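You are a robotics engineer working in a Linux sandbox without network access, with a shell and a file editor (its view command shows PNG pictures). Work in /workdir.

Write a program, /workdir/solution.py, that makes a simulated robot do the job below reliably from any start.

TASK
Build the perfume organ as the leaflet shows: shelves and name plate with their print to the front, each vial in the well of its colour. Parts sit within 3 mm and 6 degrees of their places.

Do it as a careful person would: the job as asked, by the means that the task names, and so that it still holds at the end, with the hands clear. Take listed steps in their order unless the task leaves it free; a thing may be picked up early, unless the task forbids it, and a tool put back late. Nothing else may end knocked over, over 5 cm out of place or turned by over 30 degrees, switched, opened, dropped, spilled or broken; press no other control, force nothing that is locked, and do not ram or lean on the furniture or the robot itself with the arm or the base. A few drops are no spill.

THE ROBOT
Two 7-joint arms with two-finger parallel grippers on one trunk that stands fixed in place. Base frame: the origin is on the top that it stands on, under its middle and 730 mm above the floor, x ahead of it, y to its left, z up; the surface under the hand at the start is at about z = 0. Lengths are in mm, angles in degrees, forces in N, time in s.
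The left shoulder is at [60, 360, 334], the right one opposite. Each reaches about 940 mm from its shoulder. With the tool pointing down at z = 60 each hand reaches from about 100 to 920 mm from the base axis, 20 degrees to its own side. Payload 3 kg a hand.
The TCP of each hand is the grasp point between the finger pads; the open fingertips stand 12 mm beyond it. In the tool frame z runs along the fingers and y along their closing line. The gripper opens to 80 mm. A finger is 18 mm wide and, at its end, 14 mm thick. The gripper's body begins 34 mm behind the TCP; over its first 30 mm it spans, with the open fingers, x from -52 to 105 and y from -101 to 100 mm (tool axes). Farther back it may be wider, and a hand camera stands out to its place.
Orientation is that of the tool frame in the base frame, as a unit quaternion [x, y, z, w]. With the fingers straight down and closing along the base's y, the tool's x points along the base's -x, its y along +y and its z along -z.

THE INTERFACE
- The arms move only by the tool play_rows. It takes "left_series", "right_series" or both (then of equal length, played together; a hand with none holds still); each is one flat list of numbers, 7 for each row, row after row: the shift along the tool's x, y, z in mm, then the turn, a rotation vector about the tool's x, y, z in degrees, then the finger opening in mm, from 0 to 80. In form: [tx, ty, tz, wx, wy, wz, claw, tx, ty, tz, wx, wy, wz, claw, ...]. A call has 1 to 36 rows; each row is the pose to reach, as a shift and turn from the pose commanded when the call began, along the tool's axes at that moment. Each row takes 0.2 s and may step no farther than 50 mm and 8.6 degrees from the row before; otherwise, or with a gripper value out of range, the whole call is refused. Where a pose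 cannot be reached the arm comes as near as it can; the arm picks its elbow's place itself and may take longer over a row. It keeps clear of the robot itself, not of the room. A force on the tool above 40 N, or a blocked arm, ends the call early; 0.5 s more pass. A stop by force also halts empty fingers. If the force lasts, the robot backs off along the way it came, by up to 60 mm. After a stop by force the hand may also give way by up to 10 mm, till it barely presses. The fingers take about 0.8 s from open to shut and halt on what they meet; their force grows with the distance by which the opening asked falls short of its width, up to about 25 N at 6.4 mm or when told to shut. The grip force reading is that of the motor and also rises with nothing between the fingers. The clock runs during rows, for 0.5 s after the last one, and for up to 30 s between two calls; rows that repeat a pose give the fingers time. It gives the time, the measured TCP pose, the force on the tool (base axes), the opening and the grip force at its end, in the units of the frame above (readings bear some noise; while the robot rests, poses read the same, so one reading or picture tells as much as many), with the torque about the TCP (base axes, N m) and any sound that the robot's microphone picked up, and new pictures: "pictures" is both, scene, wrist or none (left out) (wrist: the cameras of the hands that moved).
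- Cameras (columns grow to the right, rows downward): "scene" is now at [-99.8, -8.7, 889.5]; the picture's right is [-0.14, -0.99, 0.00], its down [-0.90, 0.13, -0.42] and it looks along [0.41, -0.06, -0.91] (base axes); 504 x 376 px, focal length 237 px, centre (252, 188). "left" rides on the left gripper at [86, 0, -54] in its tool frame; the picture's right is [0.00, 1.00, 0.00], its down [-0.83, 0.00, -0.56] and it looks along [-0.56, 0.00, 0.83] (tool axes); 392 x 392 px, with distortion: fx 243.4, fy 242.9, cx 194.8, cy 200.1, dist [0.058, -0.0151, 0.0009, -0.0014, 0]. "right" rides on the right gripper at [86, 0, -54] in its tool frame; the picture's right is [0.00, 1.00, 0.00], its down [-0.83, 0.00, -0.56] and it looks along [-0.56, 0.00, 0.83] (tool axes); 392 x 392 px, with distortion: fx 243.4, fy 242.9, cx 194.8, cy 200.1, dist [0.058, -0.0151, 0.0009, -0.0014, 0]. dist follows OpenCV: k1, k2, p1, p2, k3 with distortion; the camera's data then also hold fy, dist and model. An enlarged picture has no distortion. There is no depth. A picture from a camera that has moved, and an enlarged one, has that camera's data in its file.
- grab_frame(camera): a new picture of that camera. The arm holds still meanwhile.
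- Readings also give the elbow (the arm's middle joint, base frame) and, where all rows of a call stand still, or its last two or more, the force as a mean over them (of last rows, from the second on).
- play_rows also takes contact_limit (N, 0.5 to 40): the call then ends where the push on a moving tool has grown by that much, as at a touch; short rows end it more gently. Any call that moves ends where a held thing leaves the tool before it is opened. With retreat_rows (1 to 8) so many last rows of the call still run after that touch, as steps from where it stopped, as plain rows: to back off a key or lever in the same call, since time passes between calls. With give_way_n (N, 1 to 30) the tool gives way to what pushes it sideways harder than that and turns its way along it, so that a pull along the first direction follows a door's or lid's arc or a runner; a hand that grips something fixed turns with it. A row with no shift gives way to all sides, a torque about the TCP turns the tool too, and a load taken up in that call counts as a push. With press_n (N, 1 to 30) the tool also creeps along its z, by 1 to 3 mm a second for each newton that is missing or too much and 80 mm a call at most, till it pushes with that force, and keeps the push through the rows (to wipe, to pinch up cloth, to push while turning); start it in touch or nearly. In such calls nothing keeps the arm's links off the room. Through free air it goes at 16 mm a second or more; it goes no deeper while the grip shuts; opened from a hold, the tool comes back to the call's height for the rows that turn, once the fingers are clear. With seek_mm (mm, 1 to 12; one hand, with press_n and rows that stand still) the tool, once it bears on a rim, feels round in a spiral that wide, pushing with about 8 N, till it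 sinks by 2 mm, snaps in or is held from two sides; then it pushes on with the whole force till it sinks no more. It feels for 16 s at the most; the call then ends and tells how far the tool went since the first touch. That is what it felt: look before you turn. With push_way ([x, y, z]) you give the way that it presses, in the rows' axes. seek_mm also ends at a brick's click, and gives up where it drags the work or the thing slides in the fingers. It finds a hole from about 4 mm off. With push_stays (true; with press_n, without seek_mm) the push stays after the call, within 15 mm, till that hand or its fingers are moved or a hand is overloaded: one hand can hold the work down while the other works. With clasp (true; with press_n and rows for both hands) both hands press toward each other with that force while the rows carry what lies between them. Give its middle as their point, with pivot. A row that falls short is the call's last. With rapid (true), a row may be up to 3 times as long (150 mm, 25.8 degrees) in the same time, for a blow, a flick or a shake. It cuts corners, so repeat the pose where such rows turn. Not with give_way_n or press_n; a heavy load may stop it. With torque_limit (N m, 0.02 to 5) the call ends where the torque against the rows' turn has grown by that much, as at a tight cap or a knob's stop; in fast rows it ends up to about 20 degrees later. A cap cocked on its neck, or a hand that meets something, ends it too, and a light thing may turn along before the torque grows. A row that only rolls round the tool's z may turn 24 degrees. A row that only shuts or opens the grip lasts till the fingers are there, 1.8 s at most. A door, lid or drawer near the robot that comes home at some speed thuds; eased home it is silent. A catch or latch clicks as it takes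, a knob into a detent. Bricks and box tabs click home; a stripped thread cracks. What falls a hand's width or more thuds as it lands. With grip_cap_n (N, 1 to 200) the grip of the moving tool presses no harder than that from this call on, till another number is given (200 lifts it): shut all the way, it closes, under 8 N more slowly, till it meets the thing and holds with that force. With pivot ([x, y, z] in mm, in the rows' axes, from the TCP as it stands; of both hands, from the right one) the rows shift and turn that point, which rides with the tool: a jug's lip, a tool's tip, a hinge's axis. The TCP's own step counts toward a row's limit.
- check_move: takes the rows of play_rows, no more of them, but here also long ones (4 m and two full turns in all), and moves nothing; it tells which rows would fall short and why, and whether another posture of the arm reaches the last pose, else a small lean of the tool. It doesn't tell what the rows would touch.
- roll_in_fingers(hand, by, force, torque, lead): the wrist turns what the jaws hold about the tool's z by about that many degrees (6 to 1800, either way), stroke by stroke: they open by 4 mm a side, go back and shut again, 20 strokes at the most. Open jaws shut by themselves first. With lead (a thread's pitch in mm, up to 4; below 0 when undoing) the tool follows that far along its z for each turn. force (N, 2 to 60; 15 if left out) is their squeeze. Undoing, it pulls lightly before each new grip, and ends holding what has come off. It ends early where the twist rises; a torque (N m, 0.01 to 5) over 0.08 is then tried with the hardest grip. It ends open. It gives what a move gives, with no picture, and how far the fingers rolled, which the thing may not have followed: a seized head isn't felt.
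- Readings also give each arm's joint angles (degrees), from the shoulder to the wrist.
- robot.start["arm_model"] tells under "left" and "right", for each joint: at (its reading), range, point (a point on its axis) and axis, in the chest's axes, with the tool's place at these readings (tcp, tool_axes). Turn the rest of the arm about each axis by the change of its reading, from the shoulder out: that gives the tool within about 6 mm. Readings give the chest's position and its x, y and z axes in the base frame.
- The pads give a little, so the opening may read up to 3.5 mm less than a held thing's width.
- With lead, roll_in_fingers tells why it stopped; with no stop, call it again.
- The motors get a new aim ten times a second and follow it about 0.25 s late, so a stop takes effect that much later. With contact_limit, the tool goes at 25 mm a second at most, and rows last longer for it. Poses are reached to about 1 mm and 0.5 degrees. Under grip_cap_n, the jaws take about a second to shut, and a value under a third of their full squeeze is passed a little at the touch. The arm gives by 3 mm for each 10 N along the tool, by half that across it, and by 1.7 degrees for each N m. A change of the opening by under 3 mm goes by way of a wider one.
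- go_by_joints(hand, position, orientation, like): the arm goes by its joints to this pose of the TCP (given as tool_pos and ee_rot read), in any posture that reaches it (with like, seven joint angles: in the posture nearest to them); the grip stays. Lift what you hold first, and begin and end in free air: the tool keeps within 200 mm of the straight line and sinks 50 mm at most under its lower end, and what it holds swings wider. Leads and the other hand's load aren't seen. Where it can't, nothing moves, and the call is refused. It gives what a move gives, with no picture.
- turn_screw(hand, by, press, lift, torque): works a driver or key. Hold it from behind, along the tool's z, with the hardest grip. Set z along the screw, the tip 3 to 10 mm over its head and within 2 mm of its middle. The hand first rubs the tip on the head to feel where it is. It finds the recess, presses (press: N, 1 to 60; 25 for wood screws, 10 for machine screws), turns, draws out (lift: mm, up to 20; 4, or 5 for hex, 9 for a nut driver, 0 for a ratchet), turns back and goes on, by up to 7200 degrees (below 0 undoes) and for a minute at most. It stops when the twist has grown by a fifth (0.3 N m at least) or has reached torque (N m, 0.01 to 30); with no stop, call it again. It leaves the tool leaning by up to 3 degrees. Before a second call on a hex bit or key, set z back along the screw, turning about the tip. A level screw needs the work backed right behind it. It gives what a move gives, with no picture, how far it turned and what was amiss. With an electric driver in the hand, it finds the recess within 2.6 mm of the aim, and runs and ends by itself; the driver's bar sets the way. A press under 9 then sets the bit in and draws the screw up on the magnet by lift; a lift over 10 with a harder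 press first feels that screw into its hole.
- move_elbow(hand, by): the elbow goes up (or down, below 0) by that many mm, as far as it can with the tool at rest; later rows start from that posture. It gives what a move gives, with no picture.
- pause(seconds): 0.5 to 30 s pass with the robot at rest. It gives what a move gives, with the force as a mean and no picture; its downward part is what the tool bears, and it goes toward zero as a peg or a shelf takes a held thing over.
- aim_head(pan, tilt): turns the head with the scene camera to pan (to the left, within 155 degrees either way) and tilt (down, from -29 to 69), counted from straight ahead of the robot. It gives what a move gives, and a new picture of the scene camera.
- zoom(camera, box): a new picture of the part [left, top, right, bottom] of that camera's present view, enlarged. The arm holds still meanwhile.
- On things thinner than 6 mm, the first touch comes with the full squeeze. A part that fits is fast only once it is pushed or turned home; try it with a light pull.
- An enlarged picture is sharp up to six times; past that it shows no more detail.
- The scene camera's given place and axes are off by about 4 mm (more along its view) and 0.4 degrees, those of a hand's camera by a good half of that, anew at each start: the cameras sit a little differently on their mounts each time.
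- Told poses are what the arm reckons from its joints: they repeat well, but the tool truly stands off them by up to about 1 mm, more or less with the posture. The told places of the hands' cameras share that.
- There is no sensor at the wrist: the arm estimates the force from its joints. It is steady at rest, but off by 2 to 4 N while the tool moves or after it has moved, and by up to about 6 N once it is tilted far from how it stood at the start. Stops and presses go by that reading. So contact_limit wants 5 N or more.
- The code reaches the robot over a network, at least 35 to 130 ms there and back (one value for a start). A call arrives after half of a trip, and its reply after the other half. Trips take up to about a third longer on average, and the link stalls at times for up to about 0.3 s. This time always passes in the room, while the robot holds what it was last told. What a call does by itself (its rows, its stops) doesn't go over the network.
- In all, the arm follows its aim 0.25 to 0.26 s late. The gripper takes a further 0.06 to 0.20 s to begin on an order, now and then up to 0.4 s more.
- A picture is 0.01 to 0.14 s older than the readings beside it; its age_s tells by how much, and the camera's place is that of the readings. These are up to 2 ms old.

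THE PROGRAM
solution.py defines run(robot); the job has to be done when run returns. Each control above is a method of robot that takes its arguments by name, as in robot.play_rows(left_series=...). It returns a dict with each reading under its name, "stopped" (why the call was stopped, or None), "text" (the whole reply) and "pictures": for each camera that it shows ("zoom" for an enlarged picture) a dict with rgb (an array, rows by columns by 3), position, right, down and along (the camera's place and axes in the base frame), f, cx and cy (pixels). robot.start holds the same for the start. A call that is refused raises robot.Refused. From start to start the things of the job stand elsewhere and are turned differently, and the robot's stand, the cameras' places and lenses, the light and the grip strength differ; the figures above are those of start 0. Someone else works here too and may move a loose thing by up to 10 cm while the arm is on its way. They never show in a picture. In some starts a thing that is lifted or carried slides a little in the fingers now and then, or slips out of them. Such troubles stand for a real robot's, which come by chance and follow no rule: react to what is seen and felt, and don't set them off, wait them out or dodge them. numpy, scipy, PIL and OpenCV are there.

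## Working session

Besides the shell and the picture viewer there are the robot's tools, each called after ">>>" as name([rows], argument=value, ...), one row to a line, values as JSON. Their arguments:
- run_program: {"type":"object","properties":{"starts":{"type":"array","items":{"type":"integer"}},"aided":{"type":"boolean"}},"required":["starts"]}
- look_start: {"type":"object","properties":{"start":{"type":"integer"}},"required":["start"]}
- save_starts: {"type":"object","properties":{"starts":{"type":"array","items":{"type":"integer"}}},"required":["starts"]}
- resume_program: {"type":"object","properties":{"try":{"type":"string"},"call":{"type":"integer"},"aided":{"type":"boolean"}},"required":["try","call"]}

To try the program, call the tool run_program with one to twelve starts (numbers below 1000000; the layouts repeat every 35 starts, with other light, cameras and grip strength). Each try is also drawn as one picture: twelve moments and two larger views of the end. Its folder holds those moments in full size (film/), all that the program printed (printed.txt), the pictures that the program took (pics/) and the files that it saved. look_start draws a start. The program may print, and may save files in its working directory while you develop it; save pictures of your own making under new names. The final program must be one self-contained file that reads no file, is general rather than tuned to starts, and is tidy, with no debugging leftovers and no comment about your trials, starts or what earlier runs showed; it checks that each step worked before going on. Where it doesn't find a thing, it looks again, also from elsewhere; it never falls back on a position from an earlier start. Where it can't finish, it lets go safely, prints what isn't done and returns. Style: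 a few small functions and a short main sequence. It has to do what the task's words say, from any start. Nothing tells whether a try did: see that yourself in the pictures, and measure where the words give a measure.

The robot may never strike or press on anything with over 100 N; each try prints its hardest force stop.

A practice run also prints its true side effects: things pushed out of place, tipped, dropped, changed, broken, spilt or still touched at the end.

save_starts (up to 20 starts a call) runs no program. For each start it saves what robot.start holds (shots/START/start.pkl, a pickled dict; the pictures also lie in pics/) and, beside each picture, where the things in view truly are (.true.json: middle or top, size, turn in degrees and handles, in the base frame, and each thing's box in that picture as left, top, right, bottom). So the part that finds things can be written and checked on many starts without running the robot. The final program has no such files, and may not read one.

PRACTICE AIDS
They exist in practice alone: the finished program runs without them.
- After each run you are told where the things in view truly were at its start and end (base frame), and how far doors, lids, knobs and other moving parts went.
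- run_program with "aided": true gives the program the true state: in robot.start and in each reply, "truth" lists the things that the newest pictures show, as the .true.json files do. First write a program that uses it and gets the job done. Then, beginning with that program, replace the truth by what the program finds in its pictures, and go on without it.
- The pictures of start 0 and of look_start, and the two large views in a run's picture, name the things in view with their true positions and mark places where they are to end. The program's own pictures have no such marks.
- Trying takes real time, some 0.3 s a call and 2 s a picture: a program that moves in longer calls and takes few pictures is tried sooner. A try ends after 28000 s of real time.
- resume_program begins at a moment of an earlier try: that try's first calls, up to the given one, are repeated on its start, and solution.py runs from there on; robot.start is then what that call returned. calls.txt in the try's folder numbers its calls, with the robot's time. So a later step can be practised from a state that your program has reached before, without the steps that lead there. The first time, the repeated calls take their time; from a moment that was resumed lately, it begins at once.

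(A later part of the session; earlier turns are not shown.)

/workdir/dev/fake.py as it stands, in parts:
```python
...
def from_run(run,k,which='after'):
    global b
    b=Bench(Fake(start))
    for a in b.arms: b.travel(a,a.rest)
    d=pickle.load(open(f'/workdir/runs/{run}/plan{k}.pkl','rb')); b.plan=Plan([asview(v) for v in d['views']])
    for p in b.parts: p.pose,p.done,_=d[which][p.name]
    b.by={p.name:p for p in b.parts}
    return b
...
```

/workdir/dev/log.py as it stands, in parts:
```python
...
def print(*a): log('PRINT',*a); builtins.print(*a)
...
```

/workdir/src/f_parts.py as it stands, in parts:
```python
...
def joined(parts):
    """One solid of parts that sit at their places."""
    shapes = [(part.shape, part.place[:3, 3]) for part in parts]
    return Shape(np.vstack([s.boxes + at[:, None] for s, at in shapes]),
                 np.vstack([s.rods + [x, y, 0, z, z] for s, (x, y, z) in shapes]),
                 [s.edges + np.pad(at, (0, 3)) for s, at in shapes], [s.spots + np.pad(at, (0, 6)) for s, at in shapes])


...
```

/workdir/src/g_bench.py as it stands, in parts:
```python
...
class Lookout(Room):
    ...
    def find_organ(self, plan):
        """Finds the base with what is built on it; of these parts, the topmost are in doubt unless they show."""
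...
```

>>> run_program(starts=[5,11,15,10,14,0,6,8,17,18,4,19])

```text
start 5: the program ran to its end; ended at 1134 s after 793 calls; force stops 0; side effects: none; picture: runs/036_start5/film.png
truly, at the start (base frame, mm): organ base middle [414.0, -9.0, 8.0], turned 95.0 degrees; stepped side middle [364.0, -341.0, 52.0], turned -92.0 degrees; stepped side middle [362.0, -387.0, 52.0], turned -92.0 degrees; green organ shelf middle [348.0, 265.0, 20.0], turned -90.0 degrees; black essence vial middle [440.0, -241.0, 43.0], turned -92.0 degrees; red essence vial middle [299.0, -180.0, 43.0], turned -92.0 degrees; blue essence vial middle [366.0, -293.0, 43.0], turned -92.0 degrees; pink organ shelf middle [418.0, 265.0, 20.0], turned -90.0 degrees; pink essence vial middle [443.0, -186.0, 43.0], turned -92.0 degrees; purple essence vial middle [294.0, -290.0, 43.0], turned -92.0 degrees; white essence vial middle [368.0, -238.0, 43.0], turned -92.0 degrees; cream organ shelf middle [218.0, 265.0, 8.0], turned -92.0 degrees; yellow essence vial middle [371.0, -183.0, 43.0], turned -92.0 degrees; orange essence vial middle [438.0, -296.0, 43.0], turned -92.0 degrees; green essence vial middle [296.0, -235.0, 43.0], turned -92.0 degrees; name plate middle [488.0, 265.0, 21.0], turned -90.0 degrees
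truly, at the end (base frame, mm): organ base middle [307.0, -11.0, 8.0], turned 96.0 degrees; stepped side middle [282.0, 82.0, 54.0], turned 95.0 degrees; stepped side middle [301.0, -108.0, 54.0], turned 96.0 degrees; green organ shelf middle [335.0, -9.0, 40.0], turned 96.0 degrees; black essence vial middle [340.0, -64.0, 72.0], turned 96.0 degrees; red essence vial middle [335.0, -9.0, 72.0], turned 96.0 degrees; blue essence vial middle [330.0, 48.0, 72.0], turned 96.0 degrees; pink organ shelf middle [292.0, -13.0, 68.0], turned 95.0 degrees; pink essence vial middle [297.0, -69.0, 100.0], turned 96.0 degrees; purple essence vial middle [293.0, -13.0, 100.0], turned 96.0 degrees; white essence vial middle [287.0, 43.0, 100.0], turned 96.0 degrees; cream organ shelf middle [249.0, -18.0, 96.0], turned 96.0 degrees; yellow essence vial middle [254.0, -74.0, 128.0], turned 96.0 degrees; orange essence vial middle [248.0, -18.0, 128.0], turned 96.0 degrees; green essence vial middle [244.0, 38.0, 128.0], turned 96.0 degrees; name plate middle [379.0, -5.0, 24.0], turned 96.0 degrees
not done: []

start 11: the program ran to its end; ended at 1260 s after 854 calls; force stops 0; side effects: none; picture: runs/036_start11/film.png
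truly, at the start (base frame, mm): organ base middle [313.0, 2.0, 8.0], turned 1.0 degrees; stepped side middle [367.0, -338.0, 52.0], turned -87.0 degrees; stepped side middle [370.0, -384.0, 52.0], turned -87.0 degrees; green organ shelf middle [342.0, 257.0, 20.0], turned -94.0 degrees; black essence vial middle [434.0, -232.0, 43.0], turned -87.0 degrees; red essence vial middle [287.0, -184.0, 43.0], turned -87.0 degrees; blue essence vial middle [365.0, -290.0, 43.0], turned -87.0 degrees; pink organ shelf middle [412.0, 253.0, 20.0], turned -94.0 degrees; pink essence vial middle [431.0, -177.0, 43.0], turned -87.0 degrees; purple essence vial middle [293.0, -294.0, 43.0], turned -87.0 degrees; white essence vial middle [362.0, -235.0, 43.0], turned -87.0 degrees; cream organ shelf middle [218.0, 342.0, 17.0], turned -140.0 degrees; yellow essence vial middle [359.0, -180.0, 43.0], turned -87.0 degrees; orange essence vial middle [437.0, -287.0, 43.0], turned -87.0 degrees; green essence vial middle [290.0, -239.0, 43.0], turned -87.0 degrees; name plate middle [482.0, 248.0, 21.0], turned -94.0 degrees
truly, at the end (base frame, mm): organ base middle [313.0, 2.0, 8.0], turned 1.0 degrees; stepped side middle [408.0, 21.0, 54.0], turned 2.0 degrees; stepped side middle [218.0, 16.0, 54.0], turned 1.0 degrees; green organ shelf middle [314.0, -26.0, 40.0], turned 2.0 degrees; black essence vial middle [258.0, -27.0, 72.0], turned 2.0 degrees; red essence vial middle [314.0, -26.0, 72.0], turned 2.0 degrees; blue essence vial middle [370.0, -23.0, 72.0], turned 2.0 degrees; pink organ shelf middle [313.0, 18.0, 68.0], turned 1.0 degrees; pink essence vial middle [257.0, 17.0, 100.0], turned -8.0 degrees; purple essence vial middle [314.0, 18.0, 100.0], turned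 1.0 degrees; white essence vial middle [370.0, 19.0, 100.0], turned 1.0 degrees; cream organ shelf middle [312.0, 63.0, 96.0], turned 2.0 degrees; yellow essence vial middle [256.0, 62.0, 128.0], turned 2.0 degrees; orange essence vial middle [312.0, 64.0, 128.0], turned -5.0 degrees; green essence vial middle [368.0, 64.0, 128.0], turned 1.0 degrees; name plate middle [365.0, 150.0, 29.0], turned 180.0 degrees
stopped in row 7 (right hand): the held thing left the tool; the commanded pose is now the measured one
the name plate does not go in
the name plate does not go in
no hand can bring the name plate to its place
no hand can bring the name plate to its place
no hand can bring the name plate to its place
no hand can bring the name plate to its place
not done: ['name plate']

start 15: the program ran to its end; ended at 968 s after 741 calls; force stops 0; side effects: none; picture: runs/036_start15/film.png
truly, at the start (base frame, mm): organ base middle [351.0, -14.0, 8.0], turned 21.0 degrees; stepped side middle [345.0, -351.0, 52.0], turned -89.0 degrees; stepped side middle [346.0, -397.0, 52.0], turned -89.0 degrees; green organ shelf middle [347.0, 268.0, 20.0], turned -89.0 degrees; black essence vial middle [414.0, -246.0, 43.0], turned -89.0 degrees; red essence vial middle [269.0, -194.0, 43.0], turned -89.0 degrees; blue essence vial middle [343.0, -303.0, 43.0], turned -89.0 degrees; pink organ shelf middle [417.0, 269.0, 20.0], turned -89.0 degrees; pink essence vial middle [413.0, -191.0, 43.0], turned -89.0 degrees; purple essence vial middle [272.0, -304.0, 43.0], turned -89.0 degrees; white essence vial middle [342.0, -248.0, 43.0], turned -89.0 degrees; cream organ shelf middle [194.0, 272.0, 14.0], turned 74.0 degrees; yellow essence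 vial middle [341.0, -193.0, 43.0], turned -89.0 degrees; orange essence vial middle [415.0, -301.0, 43.0], turned -89.0 degrees; green essence vial middle [270.0, -249.0, 43.0], turned -89.0 degrees; name plate middle [487.0, 270.0, 21.0], turned -89.0 degrees
truly, at the end (base frame, mm): organ base middle [350.0, -14.0, 8.0], turned 21.0 degrees; stepped side middle [433.0, 36.0, 54.0], turned 21.0 degrees; stepped side middle [256.0, -33.0, 54.0], turned 21.0 degrees; green organ shelf middle [361.0, -40.0, 40.0], turned 21.0 degrees; black essence vial middle [308.0, -60.0, 72.0], turned 21.0 degrees; red essence vial middle [360.0, -40.0, 72.0], turned 21.0 degrees; blue essence vial middle [413.0, -19.0, 72.0], turned 21.0 degrees; pink organ shelf middle [345.0, 1.0, 68.0], turned 21.0 degrees; pink essence vial middle [293.0, -19.0, 100.0], turned 33.0 degrees; purple essence vial middle [346.0, 1.0, 100.0], turned 21.0 degrees; white essence vial middle [397.0, 22.0, 100.0], turned 22.0 degrees; cream organ shelf middle [329.0, 43.0, 96.0], turned 21.0 degrees; yellow essence vial middle [277.0, 23.0, 128.0], turned 21.0 degrees; orange essence vial middle [329.0, 43.0, 128.0], turned 29.0 degrees; green essence vial middle [382.0, 63.0, 128.0], turned 21.0 degrees; name plate middle [376.0, -81.0, 24.0], turned 21.0 degrees
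not done: []

start 10: the program ran to its end; ended at 1076 s after 796 calls; force stops 0; side effects: none; picture: runs/036_start10/film.png
truly, at the start (base frame, mm): organ base middle [388.0, 6.0, 8.0], turned -83.0 degrees; stepped side middle [368.0, -369.0, 52.0], turned -88.0 degrees; stepped side middle [370.0, -415.0, 52.0], turned -88.0 degrees; green organ shelf middle [333.0, 299.0, 20.0], turned -100.0 degrees; black essence vial middle [436.0, -264.0, 43.0], turned -88.0 degrees; red essence vial middle [291.0, -214.0, 43.0], turned -88.0 degrees; blue essence vial middle [366.0, -321.0, 43.0], turned -88.0 degrees; pink organ shelf middle [430.0, 318.0, 20.0], turned 81.0 degrees; pink essence vial middle [434.0, -209.0, 43.0], turned -88.0 degrees; purple essence vial middle [294.0, -324.0, 43.0], turned -88.0 degrees; white essence vial middle [364.0, -266.0, 43.0], turned -88.0 degrees; cream organ shelf middle [209.0, 373.0, 17.0], turned 118.0 degrees; yellow essence vial middle [363.0, -211.0, 43.0], turned -88.0 degrees; orange essence vial middle [438.0, -319.0, 43.0], turned -88.0 degrees; green essence vial middle [293.0, -269.0, 43.0], turned -88.0 degrees; name plate middle [471.0, 275.0, 21.0], turned -100.0 degrees
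truly, at the end (base frame, mm): organ base middle [388.0, 6.0, 8.0], turned -83.0 degrees; stepped side middle [415.0, -86.0, 54.0], turned -83.0 degrees; stepped side middle [393.0, 103.0, 54.0], turned -83.0 degrees; green organ shelf middle [361.0, 3.0, 40.0], turned -83.0 degrees; black essence vial middle [354.0, 59.0, 72.0], turned -82.0 degrees; red essence vial middle [361.0, 3.0, 72.0], turned -82.0 degrees; blue essence vial middle [368.0, -53.0, 72.0], turned -90.0 degrees; pink organ shelf middle [405.0, 8.0, 68.0], turned -83.0 degrees; pink essence vial middle [398.0, 64.0, 100.0], turned -83.0 degrees; purple essence vial middle [404.0, 8.0, 100.0], turned -82.0 degrees; white essence vial middle [412.0, -48.0, 100.0], turned -83.0 degrees; cream organ shelf middle [448.0, 13.0, 96.0], turned -83.0 degrees; yellow essence vial middle [442.0, 68.0, 128.0], turned -78.0 degrees; orange essence vial middle [448.0, 13.0, 128.0], turned -83.0 degrees; green essence vial middle [454.0, -43.0, 128.0], turned -83.0 degrees; name plate middle [316.0, -2.0, 24.0], turned -83.0 degrees
stopped in row 8 (right hand): the held thing left the tool; the commanded pose is now the measured one
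not done: []

start 14: the program ran to its end; ended at 1045 s after 766 calls; force stops 0; side effects: none; picture: runs/036_start14/film.png
truly, at the start (base frame, mm): organ base middle [398.0, 3.0, 8.0], turned -87.0 degrees; stepped side middle [370.0, -354.0, 52.0], turned -90.0 degrees; stepped side middle [370.0, -400.0, 52.0], turned -90.0 degrees; green organ shelf middle [235.0, 344.0, 19.0], turned -148.0 degrees; black essence vial middle [442.0, -252.0, 43.0], turned -90.0 degrees; red essence vial middle [298.0, -196.0, 43.0], turned -90.0 degrees; blue essence vial middle [370.0, -306.0, 43.0], turned -90.0 degrees; pink organ shelf middle [448.0, 352.0, 20.0], turned -91.0 degrees; pink essence vial middle [442.0, -197.0, 43.0], turned -90.0 degrees; purple essence vial middle [298.0, -306.0, 43.0], turned -90.0 degrees; white essence vial middle [370.0, -251.0, 43.0], turned -90.0 degrees; cream organ shelf middle [185.0, 92.0, 15.0], turned -124.0 degrees; yellow essence vial middle [370.0, -196.0, 43.0], turned -90.0 degrees; orange essence vial middle [442.0, -307.0, 43.0], turned -90.0 degrees; green essence vial middle [298.0, -251.0, 43.0], turned -90.0 degrees; name plate middle [488.0, 265.0, 21.0], turned -90.0 degrees
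truly, at the end (base frame, mm): organ base middle [399.0, 3.0, 8.0], turned -86.0 degrees; stepped side middle [422.0, -91.0, 54.0], turned -87.0 degrees; stepped side middle [409.0, 99.0, 54.0], turned -86.0 degrees; green organ shelf middle [372.0, 0.0, 40.0], turned -86.0 degrees; black essence vial middle [369.0, 56.0, 72.0], turned -86.0 degrees; red essence vial middle [372.0, 0.0, 72.0], turned -86.0 degrees; blue essence vial middle [376.0, -55.0, 72.0], turned -86.0 degrees; pink organ shelf middle [416.0, 3.0, 68.0], turned -86.0 degrees; pink essence vial middle [412.0, 59.0, 100.0], turned -86.0 degrees; purple essence vial middle [415.0, 3.0, 100.0], turned -86.0 degrees; white essence vial middle [420.0, -52.0, 100.0], turned -86.0 degrees; cream organ shelf middle [459.0, 7.0, 96.0], turned -86.0 degrees; yellow essence vial middle [456.0, 63.0, 128.0], turned -86.0 degrees; orange essence vial middle [459.0, 7.0, 128.0], turned -86.0 degrees; green essence vial middle [462.0, -49.0, 128.0], turned -86.0 degrees; name plate middle [328.0, -1.0, 24.0], turned -86.0 degrees
not done: []

start 0: the program ran to its end; ended at 842 s after 698 calls; force stops 0; side effects: none; picture: runs/036_start0/film.png
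truly, at the start (base frame, mm): organ base middle [382.0, -19.0, 8.0], turned -92.0 degrees; stepped side middle [353.0, -359.0, 52.0], turned -95.0 degrees; stepped side middle [349.0, -404.0, 52.0], turned -95.0 degrees; green organ shelf middle [184.0, 194.0, 8.0], turned -91.0 degrees; black essence vial middle [433.0, -262.0, 43.0], turned -95.0 degrees; red essence vial middle [294.0, -195.0, 43.0], turned -95.0 degrees; blue essence vial middle [357.0, -311.0, 43.0], turned -95.0 degrees; pink organ shelf middle [377.0, 257.0, 20.0], turned -82.0 degrees; pink essence vial middle [438.0, -207.0, 43.0], turned -95.0 degrees; purple essence vial middle [285.0, -305.0, 43.0], turned -95.0 degrees; white essence vial middle [361.0, -256.0, 43.0], turned -95.0 degrees; cream organ shelf middle [275.0, 278.0, 20.0], turned -90.0 degrees; yellow essence vial middle [366.0, -201.0, 43.0], turned -95.0 degrees; orange essence vial middle [428.0, -317.0, 43.0], turned -95.0 degrees; green essence vial middle [290.0, -250.0, 43.0], turned -95.0 degrees; name plate middle [485.0, 280.0, 21.0], turned -90.0 degrees
truly, at the end (base frame, mm): organ base middle [382.0, -19.0, 8.0], turned -92.0 degrees; stepped side middle [396.0, -114.0, 54.0], turned -92.0 degrees; stepped side middle [401.0, 76.0, 54.0], turned -92.0 degrees; green organ shelf middle [355.0, -17.0, 40.0], turned -92.0 degrees; black essence vial middle [356.0, 39.0, 72.0], turned -92.0 degrees; red essence vial middle [355.0, -18.0, 72.0], turned -92.0 degrees; blue essence vial middle [353.0, -73.0, 72.0], turned -91.0 degrees; pink organ shelf middle [399.0, -19.0, 68.0], turned -92.0 degrees; pink essence vial middle [400.0, 37.0, 100.0], turned -91.0 degrees; purple essence vial middle [398.0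, -19.0, 100.0], turned -91.0 degrees; white essence vial middle [398.0, -75.0, 100.0], turned -91.0 degrees; cream organ shelf middle [443.0, -20.0, 96.0], turned -92.0 degrees; yellow essence vial middle [445.0, 36.0, 128.0], turned -91.0 degrees; orange essence vial middle [443.0, -20.0, 128.0], turned -92.0 degrees; green essence vial middle [441.0, -76.0, 128.0], turned -92.0 degrees; name plate middle [311.0, -16.0, 24.0], turned -92.0 degrees
not done: []

start 6: the program ran to its end; ended at 1092 s after 804 calls; force stops 0; side effects: none; picture: runs/036_start6/film.png
truly, at the start (base frame, mm): organ base middle [211.0, 8.0, 8.0], turned -82.0 degrees; stepped side middle [355.0, -333.0, 52.0], turned -88.0 degrees; stepped side middle [357.0, -379.0, 52.0], turned -88.0 degrees; green organ shelf middle [328.0, 299.0, 20.0], turned -81.0 degrees; black essence vial middle [423.0, -227.0, 43.0], turned -88.0 degrees; red essence vial middle [277.0, -178.0, 43.0], turned -88.0 degrees; blue essence vial middle [353.0, -285.0, 43.0], turned -88.0 degrees; pink organ shelf middle [390.0, 348.0, 20.0], turned -86.0 degrees; pink essence vial middle [421.0, -172.0, 43.0], turned -88.0 degrees; purple essence vial middle [281.0, -288.0, 43.0], turned -88.0 degrees; white essence vial middle [351.0, -230.0, 43.0], turned -88.0 degrees; cream organ shelf middle [259.0, 288.0, 20.0], turned -81.0 degrees; yellow essence vial middle [349.0, -175.0, 43.0], turned -88.0 degrees; orange essence vial middle [425.0, -282.0, 43.0], turned -88.0 degrees; green essence vial middle [279.0, -233.0, 43.0], turned -88.0 degrees; name plate middle [467.0, 321.0, 21.0], turned -81.0 degrees
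truly, at the end (base frame, mm): organ base middle [371.0, 13.0, 8.0], turned -82.0 degrees; stepped side middle [373.0, 110.0, 54.0], turned -82.0 degrees; green organ shelf middle [344.0, 10.0, 40.0], turned -82.0 degrees; black essence vial middle [336.0, 65.0, 72.0], turned -82.0 degrees; red essence vial middle [344.0, 9.0, 72.0], turned -82.0 degrees; blue essence vial middle [352.0, -46.0, 72.0], turned -82.0 degrees; pink organ shelf middle [387.0, 16.0, 68.0], turned -82.0 degrees; pink essence vial middle [379.0, 71.0, 100.0], turned -74.0 degrees; purple essence vial middle [387.0, 16.0, 100.0], turned -82.0 degrees; white essence vial middle [395.0, -40.0, 100.0], turned -82.0 degrees; cream organ shelf middle [430.0, 22.0, 96.0], turned -82.0 degrees; yellow essence vial middle [422.0, 77.0, 128.0], turned -81.0 degrees; orange essence vial middle [429.0, 22.0, 128.0], turned -82.0 degrees; green essence vial middle [437.0, -33.0, 128.0], turned -82.0 degrees; name plate middle [300.0, 3.0, 24.0], turned -82.0 degrees
the teal shelf has slipped
not done: []

start 8: the program ran to its end; ended at 2272 s after 1520 calls; force stops 0; side effects: none; picture: runs/036_start8/film.png
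truly, at the start (base frame, mm): organ base middle [317.0, -22.0, 8.0], turned -167.0 degrees; stepped side middle [336.0, -366.0, 52.0], turned -98.0 degrees; stepped side middle [329.0, -412.0, 52.0], turned -98.0 degrees; green organ shelf middle [335.0, 215.0, 20.0], turned 90.0 degrees; black essence vial middle [422.0, -275.0, 43.0], turned -98.0 degrees; red essence vial middle [288.0, -199.0, 43.0], turned -98.0 degrees; blue essence vial middle [343.0, -319.0, 43.0], turned -98.0 degrees; pink organ shelf middle [430.0, 226.0, 20.0], turned -85.0 degrees; pink essence vial middle [430.0, -220.0, 43.0], turned -98.0 degrees; purple essence vial middle [271.0, -308.0, 43.0], turned -98.0 degrees; white essence vial middle [351.0, -264.0, 43.0], turned -98.0 degrees; cream organ shelf middle [207.0, 236.0, 8.0], turned -91.0 degrees; yellow essence vial middle [359.0, -210.0, 43.0], turned -98.0 degrees; orange essence vial middle [414.0, -329.0, 43.0], turned -98.0 degrees; green essence vial middle [280.0, -254.0, 43.0], turned -98.0 degrees; name plate middle [488.0, 265.0, 21.0], turned -90.0 degrees
truly, at the end (base frame, mm): organ base middle [318.0, -22.0, 8.0], turned -167.0 degrees; stepped side middle [229.0, -60.0, 54.0], turned -166.0 degrees; green organ shelf middle [311.0, 5.0, 40.0], turned -167.0 degrees; black essence vial middle [366.0, 17.0, 72.0], turned -166.0 degrees; red essence vial middle [311.0, 4.0, 72.0], turned -166.0 degrees; blue essence vial middle [257.0, -9.0, 72.0], turned -166.0 degrees; pink organ shelf middle [322.0, -37.0, 68.0], turned -167.0 degrees; pink essence vial middle [294.0, 99.0, 34.0], turned -2.0 degrees; purple essence vial middle [322.0, -36.0, 100.0], turned -166.0 degrees; white essence vial middle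 [268.0, -50.0, 100.0], turned -166.0 degrees; cream organ shelf middle [332.0, -80.0, 96.0], turned -167.0 degrees; yellow essence vial middle [386.0, -66.0, 128.0], turned -168.0 degrees; orange essence vial middle [332.0, -79.0, 128.0], turned -168.0 degrees; green essence vial middle [277.0, -93.0, 128.0], turned -167.0 degrees; name plate middle [301.0, 48.0, 24.0], turned -166.0 degrees
the teal shelf is not where it was
the name plate does not go in
the name plate does not go in
the yellow vial does not sit right
the yellow vial does not go in
the pink vial does not go in
the pink vial does not go in
the pink vial does not go in
the pink vial does not go in
the pink vial does not go in
the pink vial does not go in
not done: ['pink vial', 'purple vial', 'black vial', 'red vial', 'name plate']

start 17: the program ran to its end; ended at 1038 s after 757 calls; force stops 0; side effects: none; picture: runs/036_start17/film.png
truly, at the start (base frame, mm): organ base middle [301.0, -27.0, 8.0], turned 80.0 degrees; stepped side middle [375.0, -365.0, 52.0], turned -85.0 degrees; stepped side middle [379.0, -411.0, 52.0], turned -85.0 degrees; green organ shelf middle [348.0, 265.0, 20.0], turned -90.0 degrees; black essence vial middle [438.0, -256.0, 43.0], turned -85.0 degrees; red essence vial middle [290.0, -213.0, 43.0], turned -85.0 degrees; blue essence vial middle [371.0, -317.0, 43.0], turned -85.0 degrees; pink organ shelf middle [418.0, 265.0, 20.0], turned -90.0 degrees; pink essence vial middle [434.0, -202.0, 43.0], turned -85.0 degrees; purple essence vial middle [299.0, -323.0, 43.0], turned -85.0 degrees; white essence vial middle [367.0, -262.0, 43.0], turned -85.0 degrees; cream organ shelf middle [273.0, 299.0, 20.0], turned 82.0 degrees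; yellow essence vial middle [362.0, -207.0, 43.0], turned -85.0 degrees; orange essence vial middle [443.0, -311.0, 43.0], turned -85.0 degrees; green essence vial middle [295.0, -268.0, 43.0], turned -85.0 degrees; name plate middle [488.0, 265.0, 21.0], turned -90.0 degrees
truly, at the end (base frame, mm): organ base middle [300.0, -27.0, 8.0], turned 80.0 degrees; stepped side middle [300.0, 69.0, 54.0], turned 80.0 degrees; stepped side middle [269.0, -118.0, 54.0], turned 81.0 degrees; green organ shelf middle [328.0, -32.0, 40.0], turned 80.0 degrees; black essence vial middle [319.0, -87.0, 72.0], turned 81.0 degrees; red essence vial middle [328.0, -31.0, 72.0], turned 87.0 degrees; blue essence vial middle [337.0, 24.0, 72.0], turned 81.0 degrees; pink organ shelf middle [285.0, -25.0, 68.0], turned 80.0 degrees; pink essence vial middle [276.0, -81.0, 100.0], turned 86.0 degrees; purple essence vial middle [286.0, -26.0, 100.0], turned 82.0 degrees; white essence vial middle [295.0, 30.0, 100.0], turned 81.0 degrees; cream organ shelf middle [241.0, -18.0, 96.0], turned 80.0 degrees; yellow essence vial middle [231.0, -73.0, 128.0], turned 81.0 degrees; orange essence vial middle [242.0, -18.0, 128.0], turned 81.0 degrees; green essence vial middle [250.0, 37.0, 128.0], turned 90.0 degrees; name plate middle [371.0, -40.0, 24.0], turned 81.0 degrees
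not done: []

start 18: the program ran to its end; ended at 1638 s after 1018 calls; force stops 0; side effects: none; picture: runs/036_start18/film.png
truly, at the start (base frame, mm): organ base middle [327.0, 9.0, 8.0], turned 84.0 degrees; stepped side middle [388.0, -335.0, 52.0], turned -92.0 degrees; stepped side middle [387.0, -381.0, 52.0], turned -92.0 degrees; green organ shelf middle [342.0, 284.0, 20.0], turned -90.0 degrees; black essence vial middle [463.0, -234.0, 43.0], turned -92.0 degrees; red essence vial middle [321.0, -175.0, 43.0], turned -92.0 degrees; blue essence vial middle [390.0, -287.0, 43.0], turned -92.0 degrees; pink organ shelf middle [417.0, 342.0, 20.0], turned -89.0 degrees; pink essence vial middle [465.0, -179.0, 43.0], turned -92.0 degrees; purple essence vial middle [318.0, -285.0, 43.0], turned -92.0 degrees; white essence vial middle [391.0, -232.0, 43.0], turned -92.0 degrees; cream organ shelf middle [216.0, 310.0, 18.0], turned -49.0 degrees; yellow essence vial middle [393.0, -177.0, 43.0], turned -92.0 degrees; orange essence vial middle [462.0, -289.0, 43.0], turned -92.0 degrees; green essence vial middle [319.0, -230.0, 43.0], turned -92.0 degrees; name plate middle [482.0, 283.0, 21.0], turned -90.0 degrees
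truly, at the end (base frame, mm): organ base middle [304.0, -60.0, 8.0], turned 87.0 degrees; stepped side middle [293.0, 35.0, 54.0], turned 87.0 degrees; stepped side middle [282.0, -155.0, 54.0], turned 87.0 degrees; green organ shelf middle [331.0, -62.0, 40.0], turned 87.0 degrees; black essence vial middle [328.0, -118.0, 72.0], turned 84.0 degrees; red essence vial middle [331.0, -62.0, 72.0], turned 85.0 degrees; blue essence vial middle [334.0, -6.0, 72.0], turned 84.0 degrees; pink organ shelf middle [288.0, -60.0, 68.0], turned 87.0 degrees; pink essence vial middle [285.0, -115.0, 100.0], turned 84.0 degrees; purple essence vial middle [288.0, -60.0, 100.0], turned 84.0 degrees; white essence vial middle [290.0, -4.0, 100.0], turned 84.0 degrees; cream organ shelf middle [243.0, -57.0, 96.0], turned 87.0 degrees; yellow essence vial middle [240.0, -113.0, 128.0], turned 84.0 degrees; orange essence vial middle [243.0, -57.0, 128.0], turned 84.0 degrees; green essence vial middle [246.0, -2.0, 128.0], turned 84.0 degrees; name plate middle [375.0, -64.0, 24.0], turned 87.0 degrees
stopped in row 6 (right hand): the force on the tool changed by as much as was asked; the commanded pose now lies on the row's line, as far along as the tool got
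stopped in row 7 (right hand): the force on the tool changed by as much as was asked; the commanded pose now lies on the row's line, as far along as the tool got
stopped in row 4 (right hand): the force on the tool changed by as much as was asked; the commanded pose now lies on the row's line, as far along as the tool got
stopped in row 5 (right hand): the force on the tool changed by as much as was asked; the commanded pose now lies on the row's line, as far along as the tool got
stopped in row 17 (left hand): the held thing left the tool; the commanded pose is now the measured one
not done: []

start 4: the program ran to its end; ended at 939 s after 743 calls; force stops 0; side effects: none; picture: runs/036_start4/film.png
truly, at the start (base frame, mm): organ base middle [380.0, -10.0, 8.0], turned -90.0 degrees; stepped side middle [344.0, -340.0, 52.0], turned -96.0 degrees; stepped side middle [340.0, -386.0, 52.0], turned -96.0 degrees; green organ shelf middle [342.0, 262.0, 20.0], turned -87.0 degrees; black essence vial middle [426.0, -245.0, 43.0], turned -96.0 degrees; red essence vial middle [288.0, -176.0, 43.0], turned -96.0 degrees; blue essence vial middle [349.0, -292.0, 43.0], turned -96.0 degrees; pink organ shelf middle [412.0, 266.0, 20.0], turned -87.0 degrees; pink essence vial middle [431.0, -190.0, 43.0], turned -96.0 degrees; purple essence vial middle [277.0, -285.0, 43.0], turned -96.0 degrees; white essence vial middle [354.0, -238.0, 43.0], turned -96.0 degrees; cream organ shelf middle [199.0, 213.0, 17.0], turned -149.0 degrees; yellow essence vial middle [360.0, -183.0, 43.0], turned -96.0 degrees; orange essence vial middle [420.0, -299.0, 43.0], turned -96.0 degrees; green essence vial middle [283.0, -231.0, 43.0], turned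 -96.0 degrees; name plate middle [482.0, 270.0, 21.0], turned -87.0 degrees
truly, at the end (base frame, mm): organ base middle [380.0, -10.0, 8.0], turned -90.0 degrees; stepped side middle [397.0, 85.0, 54.0], turned -90.0 degrees; stepped side middle [397.0, -105.0, 54.0], turned -90.0 degrees; green organ shelf middle [353.0, -9.0, 40.0], turned -90.0 degrees; black essence vial middle [354.0, 47.0, 72.0], turned -90.0 degrees; red essence vial middle [353.0, -9.0, 72.0], turned -90.0 degrees; blue essence vial middle [353.0, -65.0, 72.0], turned -90.0 degrees; pink organ shelf middle [397.0, -10.0, 68.0], turned -90.0 degrees; pink essence vial middle [397.0, 46.0, 100.0], turned -90.0 degrees; purple essence vial middle [396.0, -10.0, 100.0], turned -90.0 degrees; white essence vial middle [397.0, -65.0, 100.0], turned -90.0 degrees; cream organ shelf middle [441.0, -10.0, 96.0], turned -90.0 degrees; yellow essence vial middle [441.0, 46.0, 128.0], turned -90.0 degrees; orange essence vial middle [441.0, -10.0, 128.0], turned -90.0 degrees; green essence vial middle [440.0, -66.0, 128.0], turned -90.0 degrees; name plate middle [309.0, -9.0, 24.0], turned -90.0 degrees
the rose shelf is not where it was
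not done: []

start 19: the program did not end by itself; ended at 843 s after 707 calls; force stops 0; side effects: none; picture: runs/036_start19/film.png
truly, at the start (base frame, mm): organ base middle [405.0, -9.0, 8.0], turned -92.0 degrees; stepped side middle [326.0, -356.0, 52.0], turned -109.0 degrees; stepped side middle [311.0, -400.0, 52.0], turned -109.0 degrees; green organ shelf middle [317.0, 298.0, 20.0], turned -90.0 degrees; black essence vial middle [427.0, -282.0, 43.0], turned -109.0 degrees; red essence vial middle [309.0, -183.0, 43.0], turned -109.0 degrees; blue essence vial middle [341.0, -311.0, 43.0], turned -109.0 degrees; pink organ shelf middle [419.0, 275.0, 20.0], turned 82.0 degrees; pink essence vial middle [445.0, -230.0, 43.0], turned -109.0 degrees; purple essence vial middle [273.0, -287.0, 43.0], turned -109.0 degrees; white essence vial middle [359.0, -259.0, 43.0], turned -109.0 degrees; cream organ shelf middle [206.0, 197.0, 8.0], turned 89.0 degrees; yellow essence vial middle [377.0, -207.0, 43.0], turned -109.0 degrees; orange essence vial middle [410.0, -334.0, 43.0], turned -109.0 degrees; green essence vial middle [291.0, -235.0, 43.0], turned -109.0 degrees; name plate middle [489.0, 264.0, 21.0], turned -90.0 degrees
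truly, at the end (base frame, mm): organ base middle [405.0, -9.0, 8.0], turned -92.0 degrees; stepped side middle [425.0, 86.0, 54.0], turned -92.0 degrees; green organ shelf middle [378.0, -7.0, 40.0], turned -92.0 degrees; black essence vial middle [380.0, 49.0, 72.0], turned -93.0 degrees; red essence vial middle [378.0, -8.0, 72.0], turned -93.0 degrees; blue essence vial middle [376.0, -63.0, 72.0], turned -93.0 degrees; pink organ shelf middle [422.0, -9.0, 68.0], turned -92.0 degrees; pink essence vial middle [424.0, 47.0, 100.0], turned -93.0 degrees; purple essence vial middle [421.0, -10.0, 100.0], turned -93.0 degrees; white essence vial middle [420.0, -65.0, 100.0], turned -93.0 degrees; cream organ shelf middle [466.0, -11.0, 96.0], turned -92.0 degrees; yellow essence vial middle [469.0, 45.0, 128.0], turned -93.0 degrees; orange essence vial middle [467.0, -11.0, 128.0], turned -93.0 degrees; green essence vial middle [463.0, -67.0, 128.0], turned -93.0 degrees; name plate middle [332.0, -6.0, 24.0], turned -92.0 degrees; label roll middle [-30.0, 820.0, 195.0], turned 90.0 degrees
```

```bash
cd /workdir; tail -12 runs/036_start19/log.txt | cut -c1-200; cat runs/036_start19/printed.txt | tail; tail -3 runs/036_start19/calls.txt; ls runs/036_start19 | grep -v "^fit\|^state"; for r in runs/036_*; do echo $r $(tail -1 $r/log.txt | cut -c1-18); done
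```

```text
1852  824 #689     l 4  [328.5, 61.4, 46.4] gap 5.3 F [0.6, 1.3, 0.2]  err [ 0.6 -1.  -0.4]  
1859  826 #690     l 10  [328.1, 59.8, 46.9] gap 5.3 F [1.0, 2.6, 2.4]  err [ 0.3 -0.8  0.3]  [28, 17, 18, 148, 141, 21, -11]
1861  828 #691     l 3 {'contact_limit': 5} [328.5, 59.9, 45.5] gap 5.3 F [1.7, 2.4, 2.7]  err [ 0.7 -0.2  0.4]  
1864  829 #692     l 2  [326.6, 61.0, 44.6] gap 16.2 F [0.2, 3.0, 1.8]  err [-1.5  1.  -0.7]  
1866  830 #693     l 6  [322.3, 78.1, 68.3] gap 16.2 F [-0.9, 2.4, 1.4]  err [-0.  -0.  -0.5]  
1868  832 #695     l 5  [362.4, 58.9, 139.1] gap 16.2 F [-1.1, 2.1, -0.6]  err [0.4 0.4 0.4]  
1872  834 #699     l 3  [294.2, 61.1, 124.6] gap 16.2 F [-0.9, 0.0, -0.9]  err [0.7 0.1 0.2]  
1875  836 #701   fit 216 name plate 0.92 d [-0.63  0.27  0.28  4.87  0.25 -0.04] at [332.3  -5.4   6.8 -92.5   4.9]
1876  836 #701   fit 217 name plate 0.93 d [-0.03  0.23 -8.76 -3.75  0.28 -0.09] at [334.3  -6.1   7.  -92.5   8.3]
1876  836 #701   sits [-0.63  0.27  0.28  4.87  0.25 -0.04]
1876  836 #701 survey 2
1884  843 #703     l 27  [218.9, 799.4, 421.6] gap 16.2 F [1.4, 0.9, -2.6]  err [-1.1 -0.6  1.6]  [-33, -20, -32, 123, -11, 74, -1]
705 843.0 s zoom
706 843.1 s zoom
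707 843.1 s zoom
calls.txt
film
film.png
log.txt
pics
plan1.jpg
plan1.pkl
printed.txt
solution.py
runs/036_start0 1944 842 #698 PRI
runs/036_start10 2321 1076 #796 PRI
runs/036_start11 2799 1260 #854 PRI
runs/036_start14 2289 1045 #766 PRI
runs/036_start15 2147 968 #741 PRI
runs/036_start17 2142 1038 #757 PRI
runs/036_start18 3236 1638 #1018 PR
runs/036_start19 1884 843 #703
runs/036_start4 2174 939 #743 PRI
runs/036_start5 2396 1134 #793 PRI
runs/036_start6 2406 1092 #804 PRI
runs/036_start8 4361 2272 #1520 PR
```

```bash
cd /workdir; sed -n '/install name plate/,$p' runs/036_start11/log.txt | cut -c1-190 | head -70
```

```text
2033  929 #712 install name plate
2033  929 #712 route name plate
2049  929 #714   -> left [-66.   0.  36.  -0. -34.  -0.] 
2064  945 #718     l 5  [522.3, 314.2, 123.5] gap 16.5 F [-0.4, -2.2, 1.8]  err [ 0.7 -0.  -0.4]  [-80, 44, 71, 141, -14, 34, 88]
2067  948 #722     l 3  [451.4, 318.0, 125.2] gap 16.5 F [-1.5, -2.9, 0.9]  err [-0.3 -0.2  0. ]  
2072  949 #724   fit 211 name plate 0.97 d [ 1.76  0.14 -0.91  1.28  0.24 -0.28] at [482.2 248.4   3.1 -93.6   0.3]
2079  949 #726 pick left name plate
2080  952 #728     l 3  [487.5, 339.0, 75.5] gap 16.5 F [-0.6, -2.1, 1.7]  err [-0.1 -0.5 -0.6]  
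2083  954 #730   fit 212 name plate 1.00 d [ 0.25 -0.16 -0.1   0.06 -0.03 -0.  ] at [482.1 248.1   3.  -93.6   0.4]
2084  955 #731     l 5  [486.6, 321.8, 50.6] gap 16.5 F [-0.7, -1.3, 1.9]  err [ 0.2 -0.2  0.2]  
2086  957 #732     l 7 {'contact_limit': 7} [486.3, 313.9, 38.8] gap 16.5 F [-1.4, -1.5, 1.3]  err [ 0.3 -0.2  0. ]  
2088  959 #733     l 2  [486.3, 313.9, 38.8] gap 5.2 F [-1.1, -1.3, 1.0]  err [ 0.2 -0.1  0. ]  
2091  961 #734     l 7  [485.7, 314.2, 68.3] gap 5.2 F [-0.4, -0.4, 1.6]  err [-0.5  0.2 -0.5]  
2091  961 #734 put left
2114  973 #737     l 21  [248.3, -78.3, 119.3] gap 5.2 F [0.3, 1.1, -0.2]  err [-1.2 -0.   1.6]  [2, 55, 79, 133, -88, 90, -50]
2119  974 #739   fit 213 organ 0.84 d [-0.19 -0.1  -0.22  0.02  0.13  0.12] at [313.3   2.    0.2   1.4   0.1]
2119  974 #739   fit 214 base 1.00 d [-0.2  -0.04 -0.   -0.    0.04  0.04] at [313.1   2.    0.2   1.4   0. ]
2124  977 #741   fit 215 name plate 0.98 d [-0.52  0.25  0.19 -0.03  0.16  0.2 ] at [313.5 -69.4  84.3   1.5  11.9]
2124  977 #741   fit 216 name plate 0.98 d [-0.5   0.23  0.34 -0.05  0.51  0.18] at [313.5 -69.4  84.4   1.6  11.9]
2124  977 #741   fit 217 name plate 0.99 d [-2.53  0.26 -2.13 -0.04  7.63  0.26] at [311.5 -68.9  82.    3.2  14.1]
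2129  980 #742     l 11 {'contact_limit': 10} [250.3, -78.2, 65.1] gap 5.2 F [0.4, 0.5, -1.0]  err [ 0.6  0.4 -0.1]  
2133  981 #744   fit 218 organ 0.89 d [ 0.07  0.36 -0.19  0.18 -0.02 -0.06] at [313.2   2.4  -0.    1.4   0.2]
2133  981 #744   fit 219 base 0.96 d [ 0.3   2.49  0.25 -0.14 -0.04 -0.04] at [313.4   4.9   0.2   1.3   0.1]
2137  983 #746   fit 220 name plate 1.00 d [ 0.2  -0.02 -0.2   0.03  0.03  0.02] at [315.7 -69.8  30.    1.1  12. ]
2137  983 #746   fit 221 name plate 1.00 d [ 0.08 -0.01 -0.57  0.04  0.43  0.01] at [315.6 -69.7  29.6   1.2  12. ]
2137  983 #746   fit 222 name plate 0.99 d [-1.44  0.02 -2.47  0.07  6.36  0.04] at [314.1 -69.3  27.7   2.5  13.7]
2141  985 #747     l 6 {'contact_limit': 10} [250.7, -75.7, 54.6] gap 5.2 F [1.2, 1.2, -0.5]  err [ 0.5 -0.2 -0.1]  
2144  988 #748     l 10 {'contact_limit': 5} [250.0, -76.0, 50.0] gap 5.2 F [0.0, 1.3, 0.4] stopped in row 9 (left hand): touch err [-0.2 -0.5  3.8]  
2147  989 #749     l 3 {'contact_limit': 10} [250.8, -74.3, 54.4] gap 5.2 F [0.1, 0.4, -1.4]  err [ 0.9  0.8 -0.3]  
2151  991 #750     l 10 {'contact_limit': 5} [250.4, -75.4, 50.1] gap 5.2 F [-0.7, -0.1, -0.5] stopped in row 8 (left hand): touch err [ 0.5 -0.3  3.9]  
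2153  992 #751     l 3 {'contact_limit': 10} [250.1, -75.5, 53.9] gap 5.2 F [1.7, -0.5, -1.7]  err [-0.2  0.7 -0.8]  
2157  994 #752     l 10 {'contact_limit': 5} [250.0, -75.7, 50.1] gap 5.2 F [0.0, -1.1, 0.8] stopped in row 8 (left hand): touch err [-0.3  0.5  3.9]  
2159  996 #753     l 3 {'contact_limit': 10} [250.9, -74.8, 54.3] gap 5.2 F [0.1, -0.4, -1.8]  err [ 0.1  0.  -0.4]  
2163  998 #754     l 10 {'contact_limit': 5} [250.7, -75.2, 50.1] gap 5.2 F [0.2, 1.1, 0.2] stopped in row 8 (left hand): touch err [-0.1 -0.4  3.9]  
2165  999 #755     l 3 {'contact_limit': 10} [249.4, -75.4, 54.5] gap 5.2 F [0.9, 1.2, -1.0]  err [ 0.2  0.3 -0.2]  
2169 1001 #756     l 10 {'contact_limit': 5} [249.6, -75.8, 50.0] gap 5.2 F [1.7, 2.1, -0.1] stopped in row 8 (left hand): touch err [ 0.4 -0.1  3.8]  
2171 1002 #757     l 3 {'contact_limit': 10} [250.7, -75.5, 54.6] gap 5.2 F [-0.3, 1.5, -2.5]  err [-0.5  0.6 -0.1]  
2176 1005 #758     l 10 {'contact_limit': 5} [250.5, -76.9, 49.9] gap 5.2 F [-0.5, -0.1, -1.9] stopped in row 10 (left hand): touch err [-0.7 -0.8  3.7]  
2178 1006 #759     l 3 {'contact_limit': 10} [249.6, -73.9, 54.7] gap 5.2 F [-0.3, 0.3, -3.3]  err [-0.3  0.4  0. ]  
2182 1008 #760     l 10 {'contact_limit': 5} [249.9, -75.1, 50.3] gap 5.2 F [1.7, 0.2, -1.1] stopped in row 8 (left hand): touch err [-0.  -0.8  4.1]  
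2184 1009 #761     l 3 {'contact_limit': 10} [249.6, -75.8, 54.6] gap 5.2 F [1.5, 0.4, -1.5]  err [-0.   0.9 -0.1]  
2188 1012 #762     l 10 {'contact_limit': 5} [249.0, -77.3, 49.7] gap 5.2 F [0.7, 0.8, -0.2] stopped in row 9 (left hand): touch err [-0.6 -0.6  3.5]  
2191 1013 #763     l 4 {'contact_limit': 10} [252.6, -74.2, 54.7] gap 5.2 F [1.3, 0.1, -1.7]  err [1.  0.8 0. ]  
2195 1015 #764     l 10 {'contact_limit': 5} [252.0, -74.8, 50.2] gap 5.2 F [0.6, -0.3, -0.3] stopped in row 8 (left hand): touch err [0.4 0.2 4. ]  
2197 1016 #765     l 3 {'contact_limit': 10} [249.3, -74.7, 54.6] gap 5.2 F [1.2, 0.7, -1.4]  err [ 0.5  0.2 -0.1]  
2201 1019 #766     l 10 {'contact_limit': 5} [248.5, -75.6, 49.9] gap 5.2 F [0.6, 0.9, -0.4] stopped in row 8 (left hand): touch err [-0.3 -0.7  3.7]  
2201 1019 #766 PRINT the name plate does not go in
2203 1020 #767     l 2  [248.4, -74.7, 50.2] gap 5.2 F [0.9, 0.5, -0.8]  err [-0.1  0.9  0.3]  
2203 1020 #767 survey 3
2213 1025 #769     l 21  [477.3, 380.8, 230.6] gap 5.2 F [1.5, 0.4, -1.1]  err [-1.2  0.8  0.6]  [-85, 54, 104, 145, -81, 100, -56]
2296 1025 #773   NOTE name plate [497.1 445.6 199.1  67.1  12.2] False
2296 1025 #773 install name plate
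2296 1025 #773 route name plate
2320 1025 #774   -> left [-65.62   0.34  35.81   0.2  -34.05  -0.44] 
2320 1025 #774 put left
2328 1060 #776     l 20  [251.0, -76.3, 117.1] gap 5.2 F [1.0, 1.5, 0.0]  err [ 1.4 -0.7 -0.2]  [4, 50, 76, 134, -86, 85, -51]
2337 1061 #778   fit 223 organ 0.83 d [-0.39 -2.82  0.25  0.04  0.16  0.09] at [313.1   2.    0.5   1.4   0.2]
2338 1061 #778   fit 224 base 0.97 d [-0.17 -0.06  0.    0.01  0.02  0.06] at [312.9   2.    0.5   1.5   0. ]
2344 1064 #780   fit 225 name plate 0.97 d [-0.37  0.1   0.1   0.    0.13  0.07] at [316.  -67.2  82.1   1.7  12.2]
2344 1064 #780   fit 226 name plate 0.98 d [-0.39  0.09  0.14 -0.    0.47  0.06] at [316.  -67.2  82.2   1.7  12.2]
2345 1064 #780   fit 227 name plate 0.99 d [-2.5   0.12 -2.66  0.04  7.31  0.08] at [313.8 -66.7  79.4   3.2  14.2]
2349 1068 #781     l 11 {'contact_limit': 10} [250.0, -78.6, 65.3] gap 5.2 F [0.1, 1.0, -1.5]  err [ 0.3  0.  -0.1]  
2352 1069 #783   fit 228 organ 0.88 d [-0.19  0.5  -0.45  0.19  0.05  0.02] at [312.7   2.5   0.    1.5   0.2]
2353 1069 #783   fit 229 base 0.98 d [ 0.22  2.47  0.15 -0.15 -0.02 -0.06] at [312.9   4.9   0.2   1.5   0.1]
2356 1071 #785   fit 230 name plate 0.99 d [-0.16 -0.04 -0.01  0.04  0.09 -0.  ] at [315.3 -69.9  30.8   1.2  12.2]
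2357 1071 #785   fit 231 name plate 1.00 d [-0.22 -0.04 -0.11  0.04  0.42 -0.01] at [315.2 -69.9  30.7   1.3  12.2]
2358 1071 #785   fit 232 name plate 0.99 d [-2.4  -0.   -2.92  0.1   7.44 -0.  ] at [313.  -69.3  28.    2.8  14.2]
2360 1073 #786     l 6 {'contact_limit': 10} [250.1, -75.3, 54.4] gap 5.2 F [0.4, 0.8, -2.1]  err [-0.2  0.1  0. ]  
2363 1076 #787     l 10 {'contact_limit': 5} [250.6, -76.2, 50.0] gap 5.2 F [0.6, 0.4, -0.8] stopped in row 8 (left hand): touch err [ 0.3 -0.8  4.1]  
2364 1077 #788     l 3 {'contact_limit': 10} [249.3, -74.1, 54.2] gap 5.2 F [0.6, 1.5, -1.1]  err [-0.6  1.  -0.2]  
```

```bash
cd /workdir/dev; free -m; cat /sys/fs/cgroup/memory.max /sys/fs/cgroup/memory.peak /sys/fs/cgroup/memory.events 2>/dev/null; dmesg 2>/dev/null | tail -3; cat > t43.py <<'E'
from fake import *
import fake,resource,tracemalloc
b=from_run('036_start0',2,'before')
rss=lambda: resource.getrusage(resource.RUSAGE_SELF).ru_maxrss//1024
print(rss(),len(joined(b.built).edges)); t=time.time()
print(b.find_organ(b.plan),rss(),time.time()-t,[p.name for p in b.parts if not p.done])
E
python3 t43.py
```

```text
               total        used        free      shared  buff/cache   available
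Mem:            3984         370        2885          13         969        3614
Swap:              0           0           0
219 4858
True 918 47.141706705093384 ['name plate']
```

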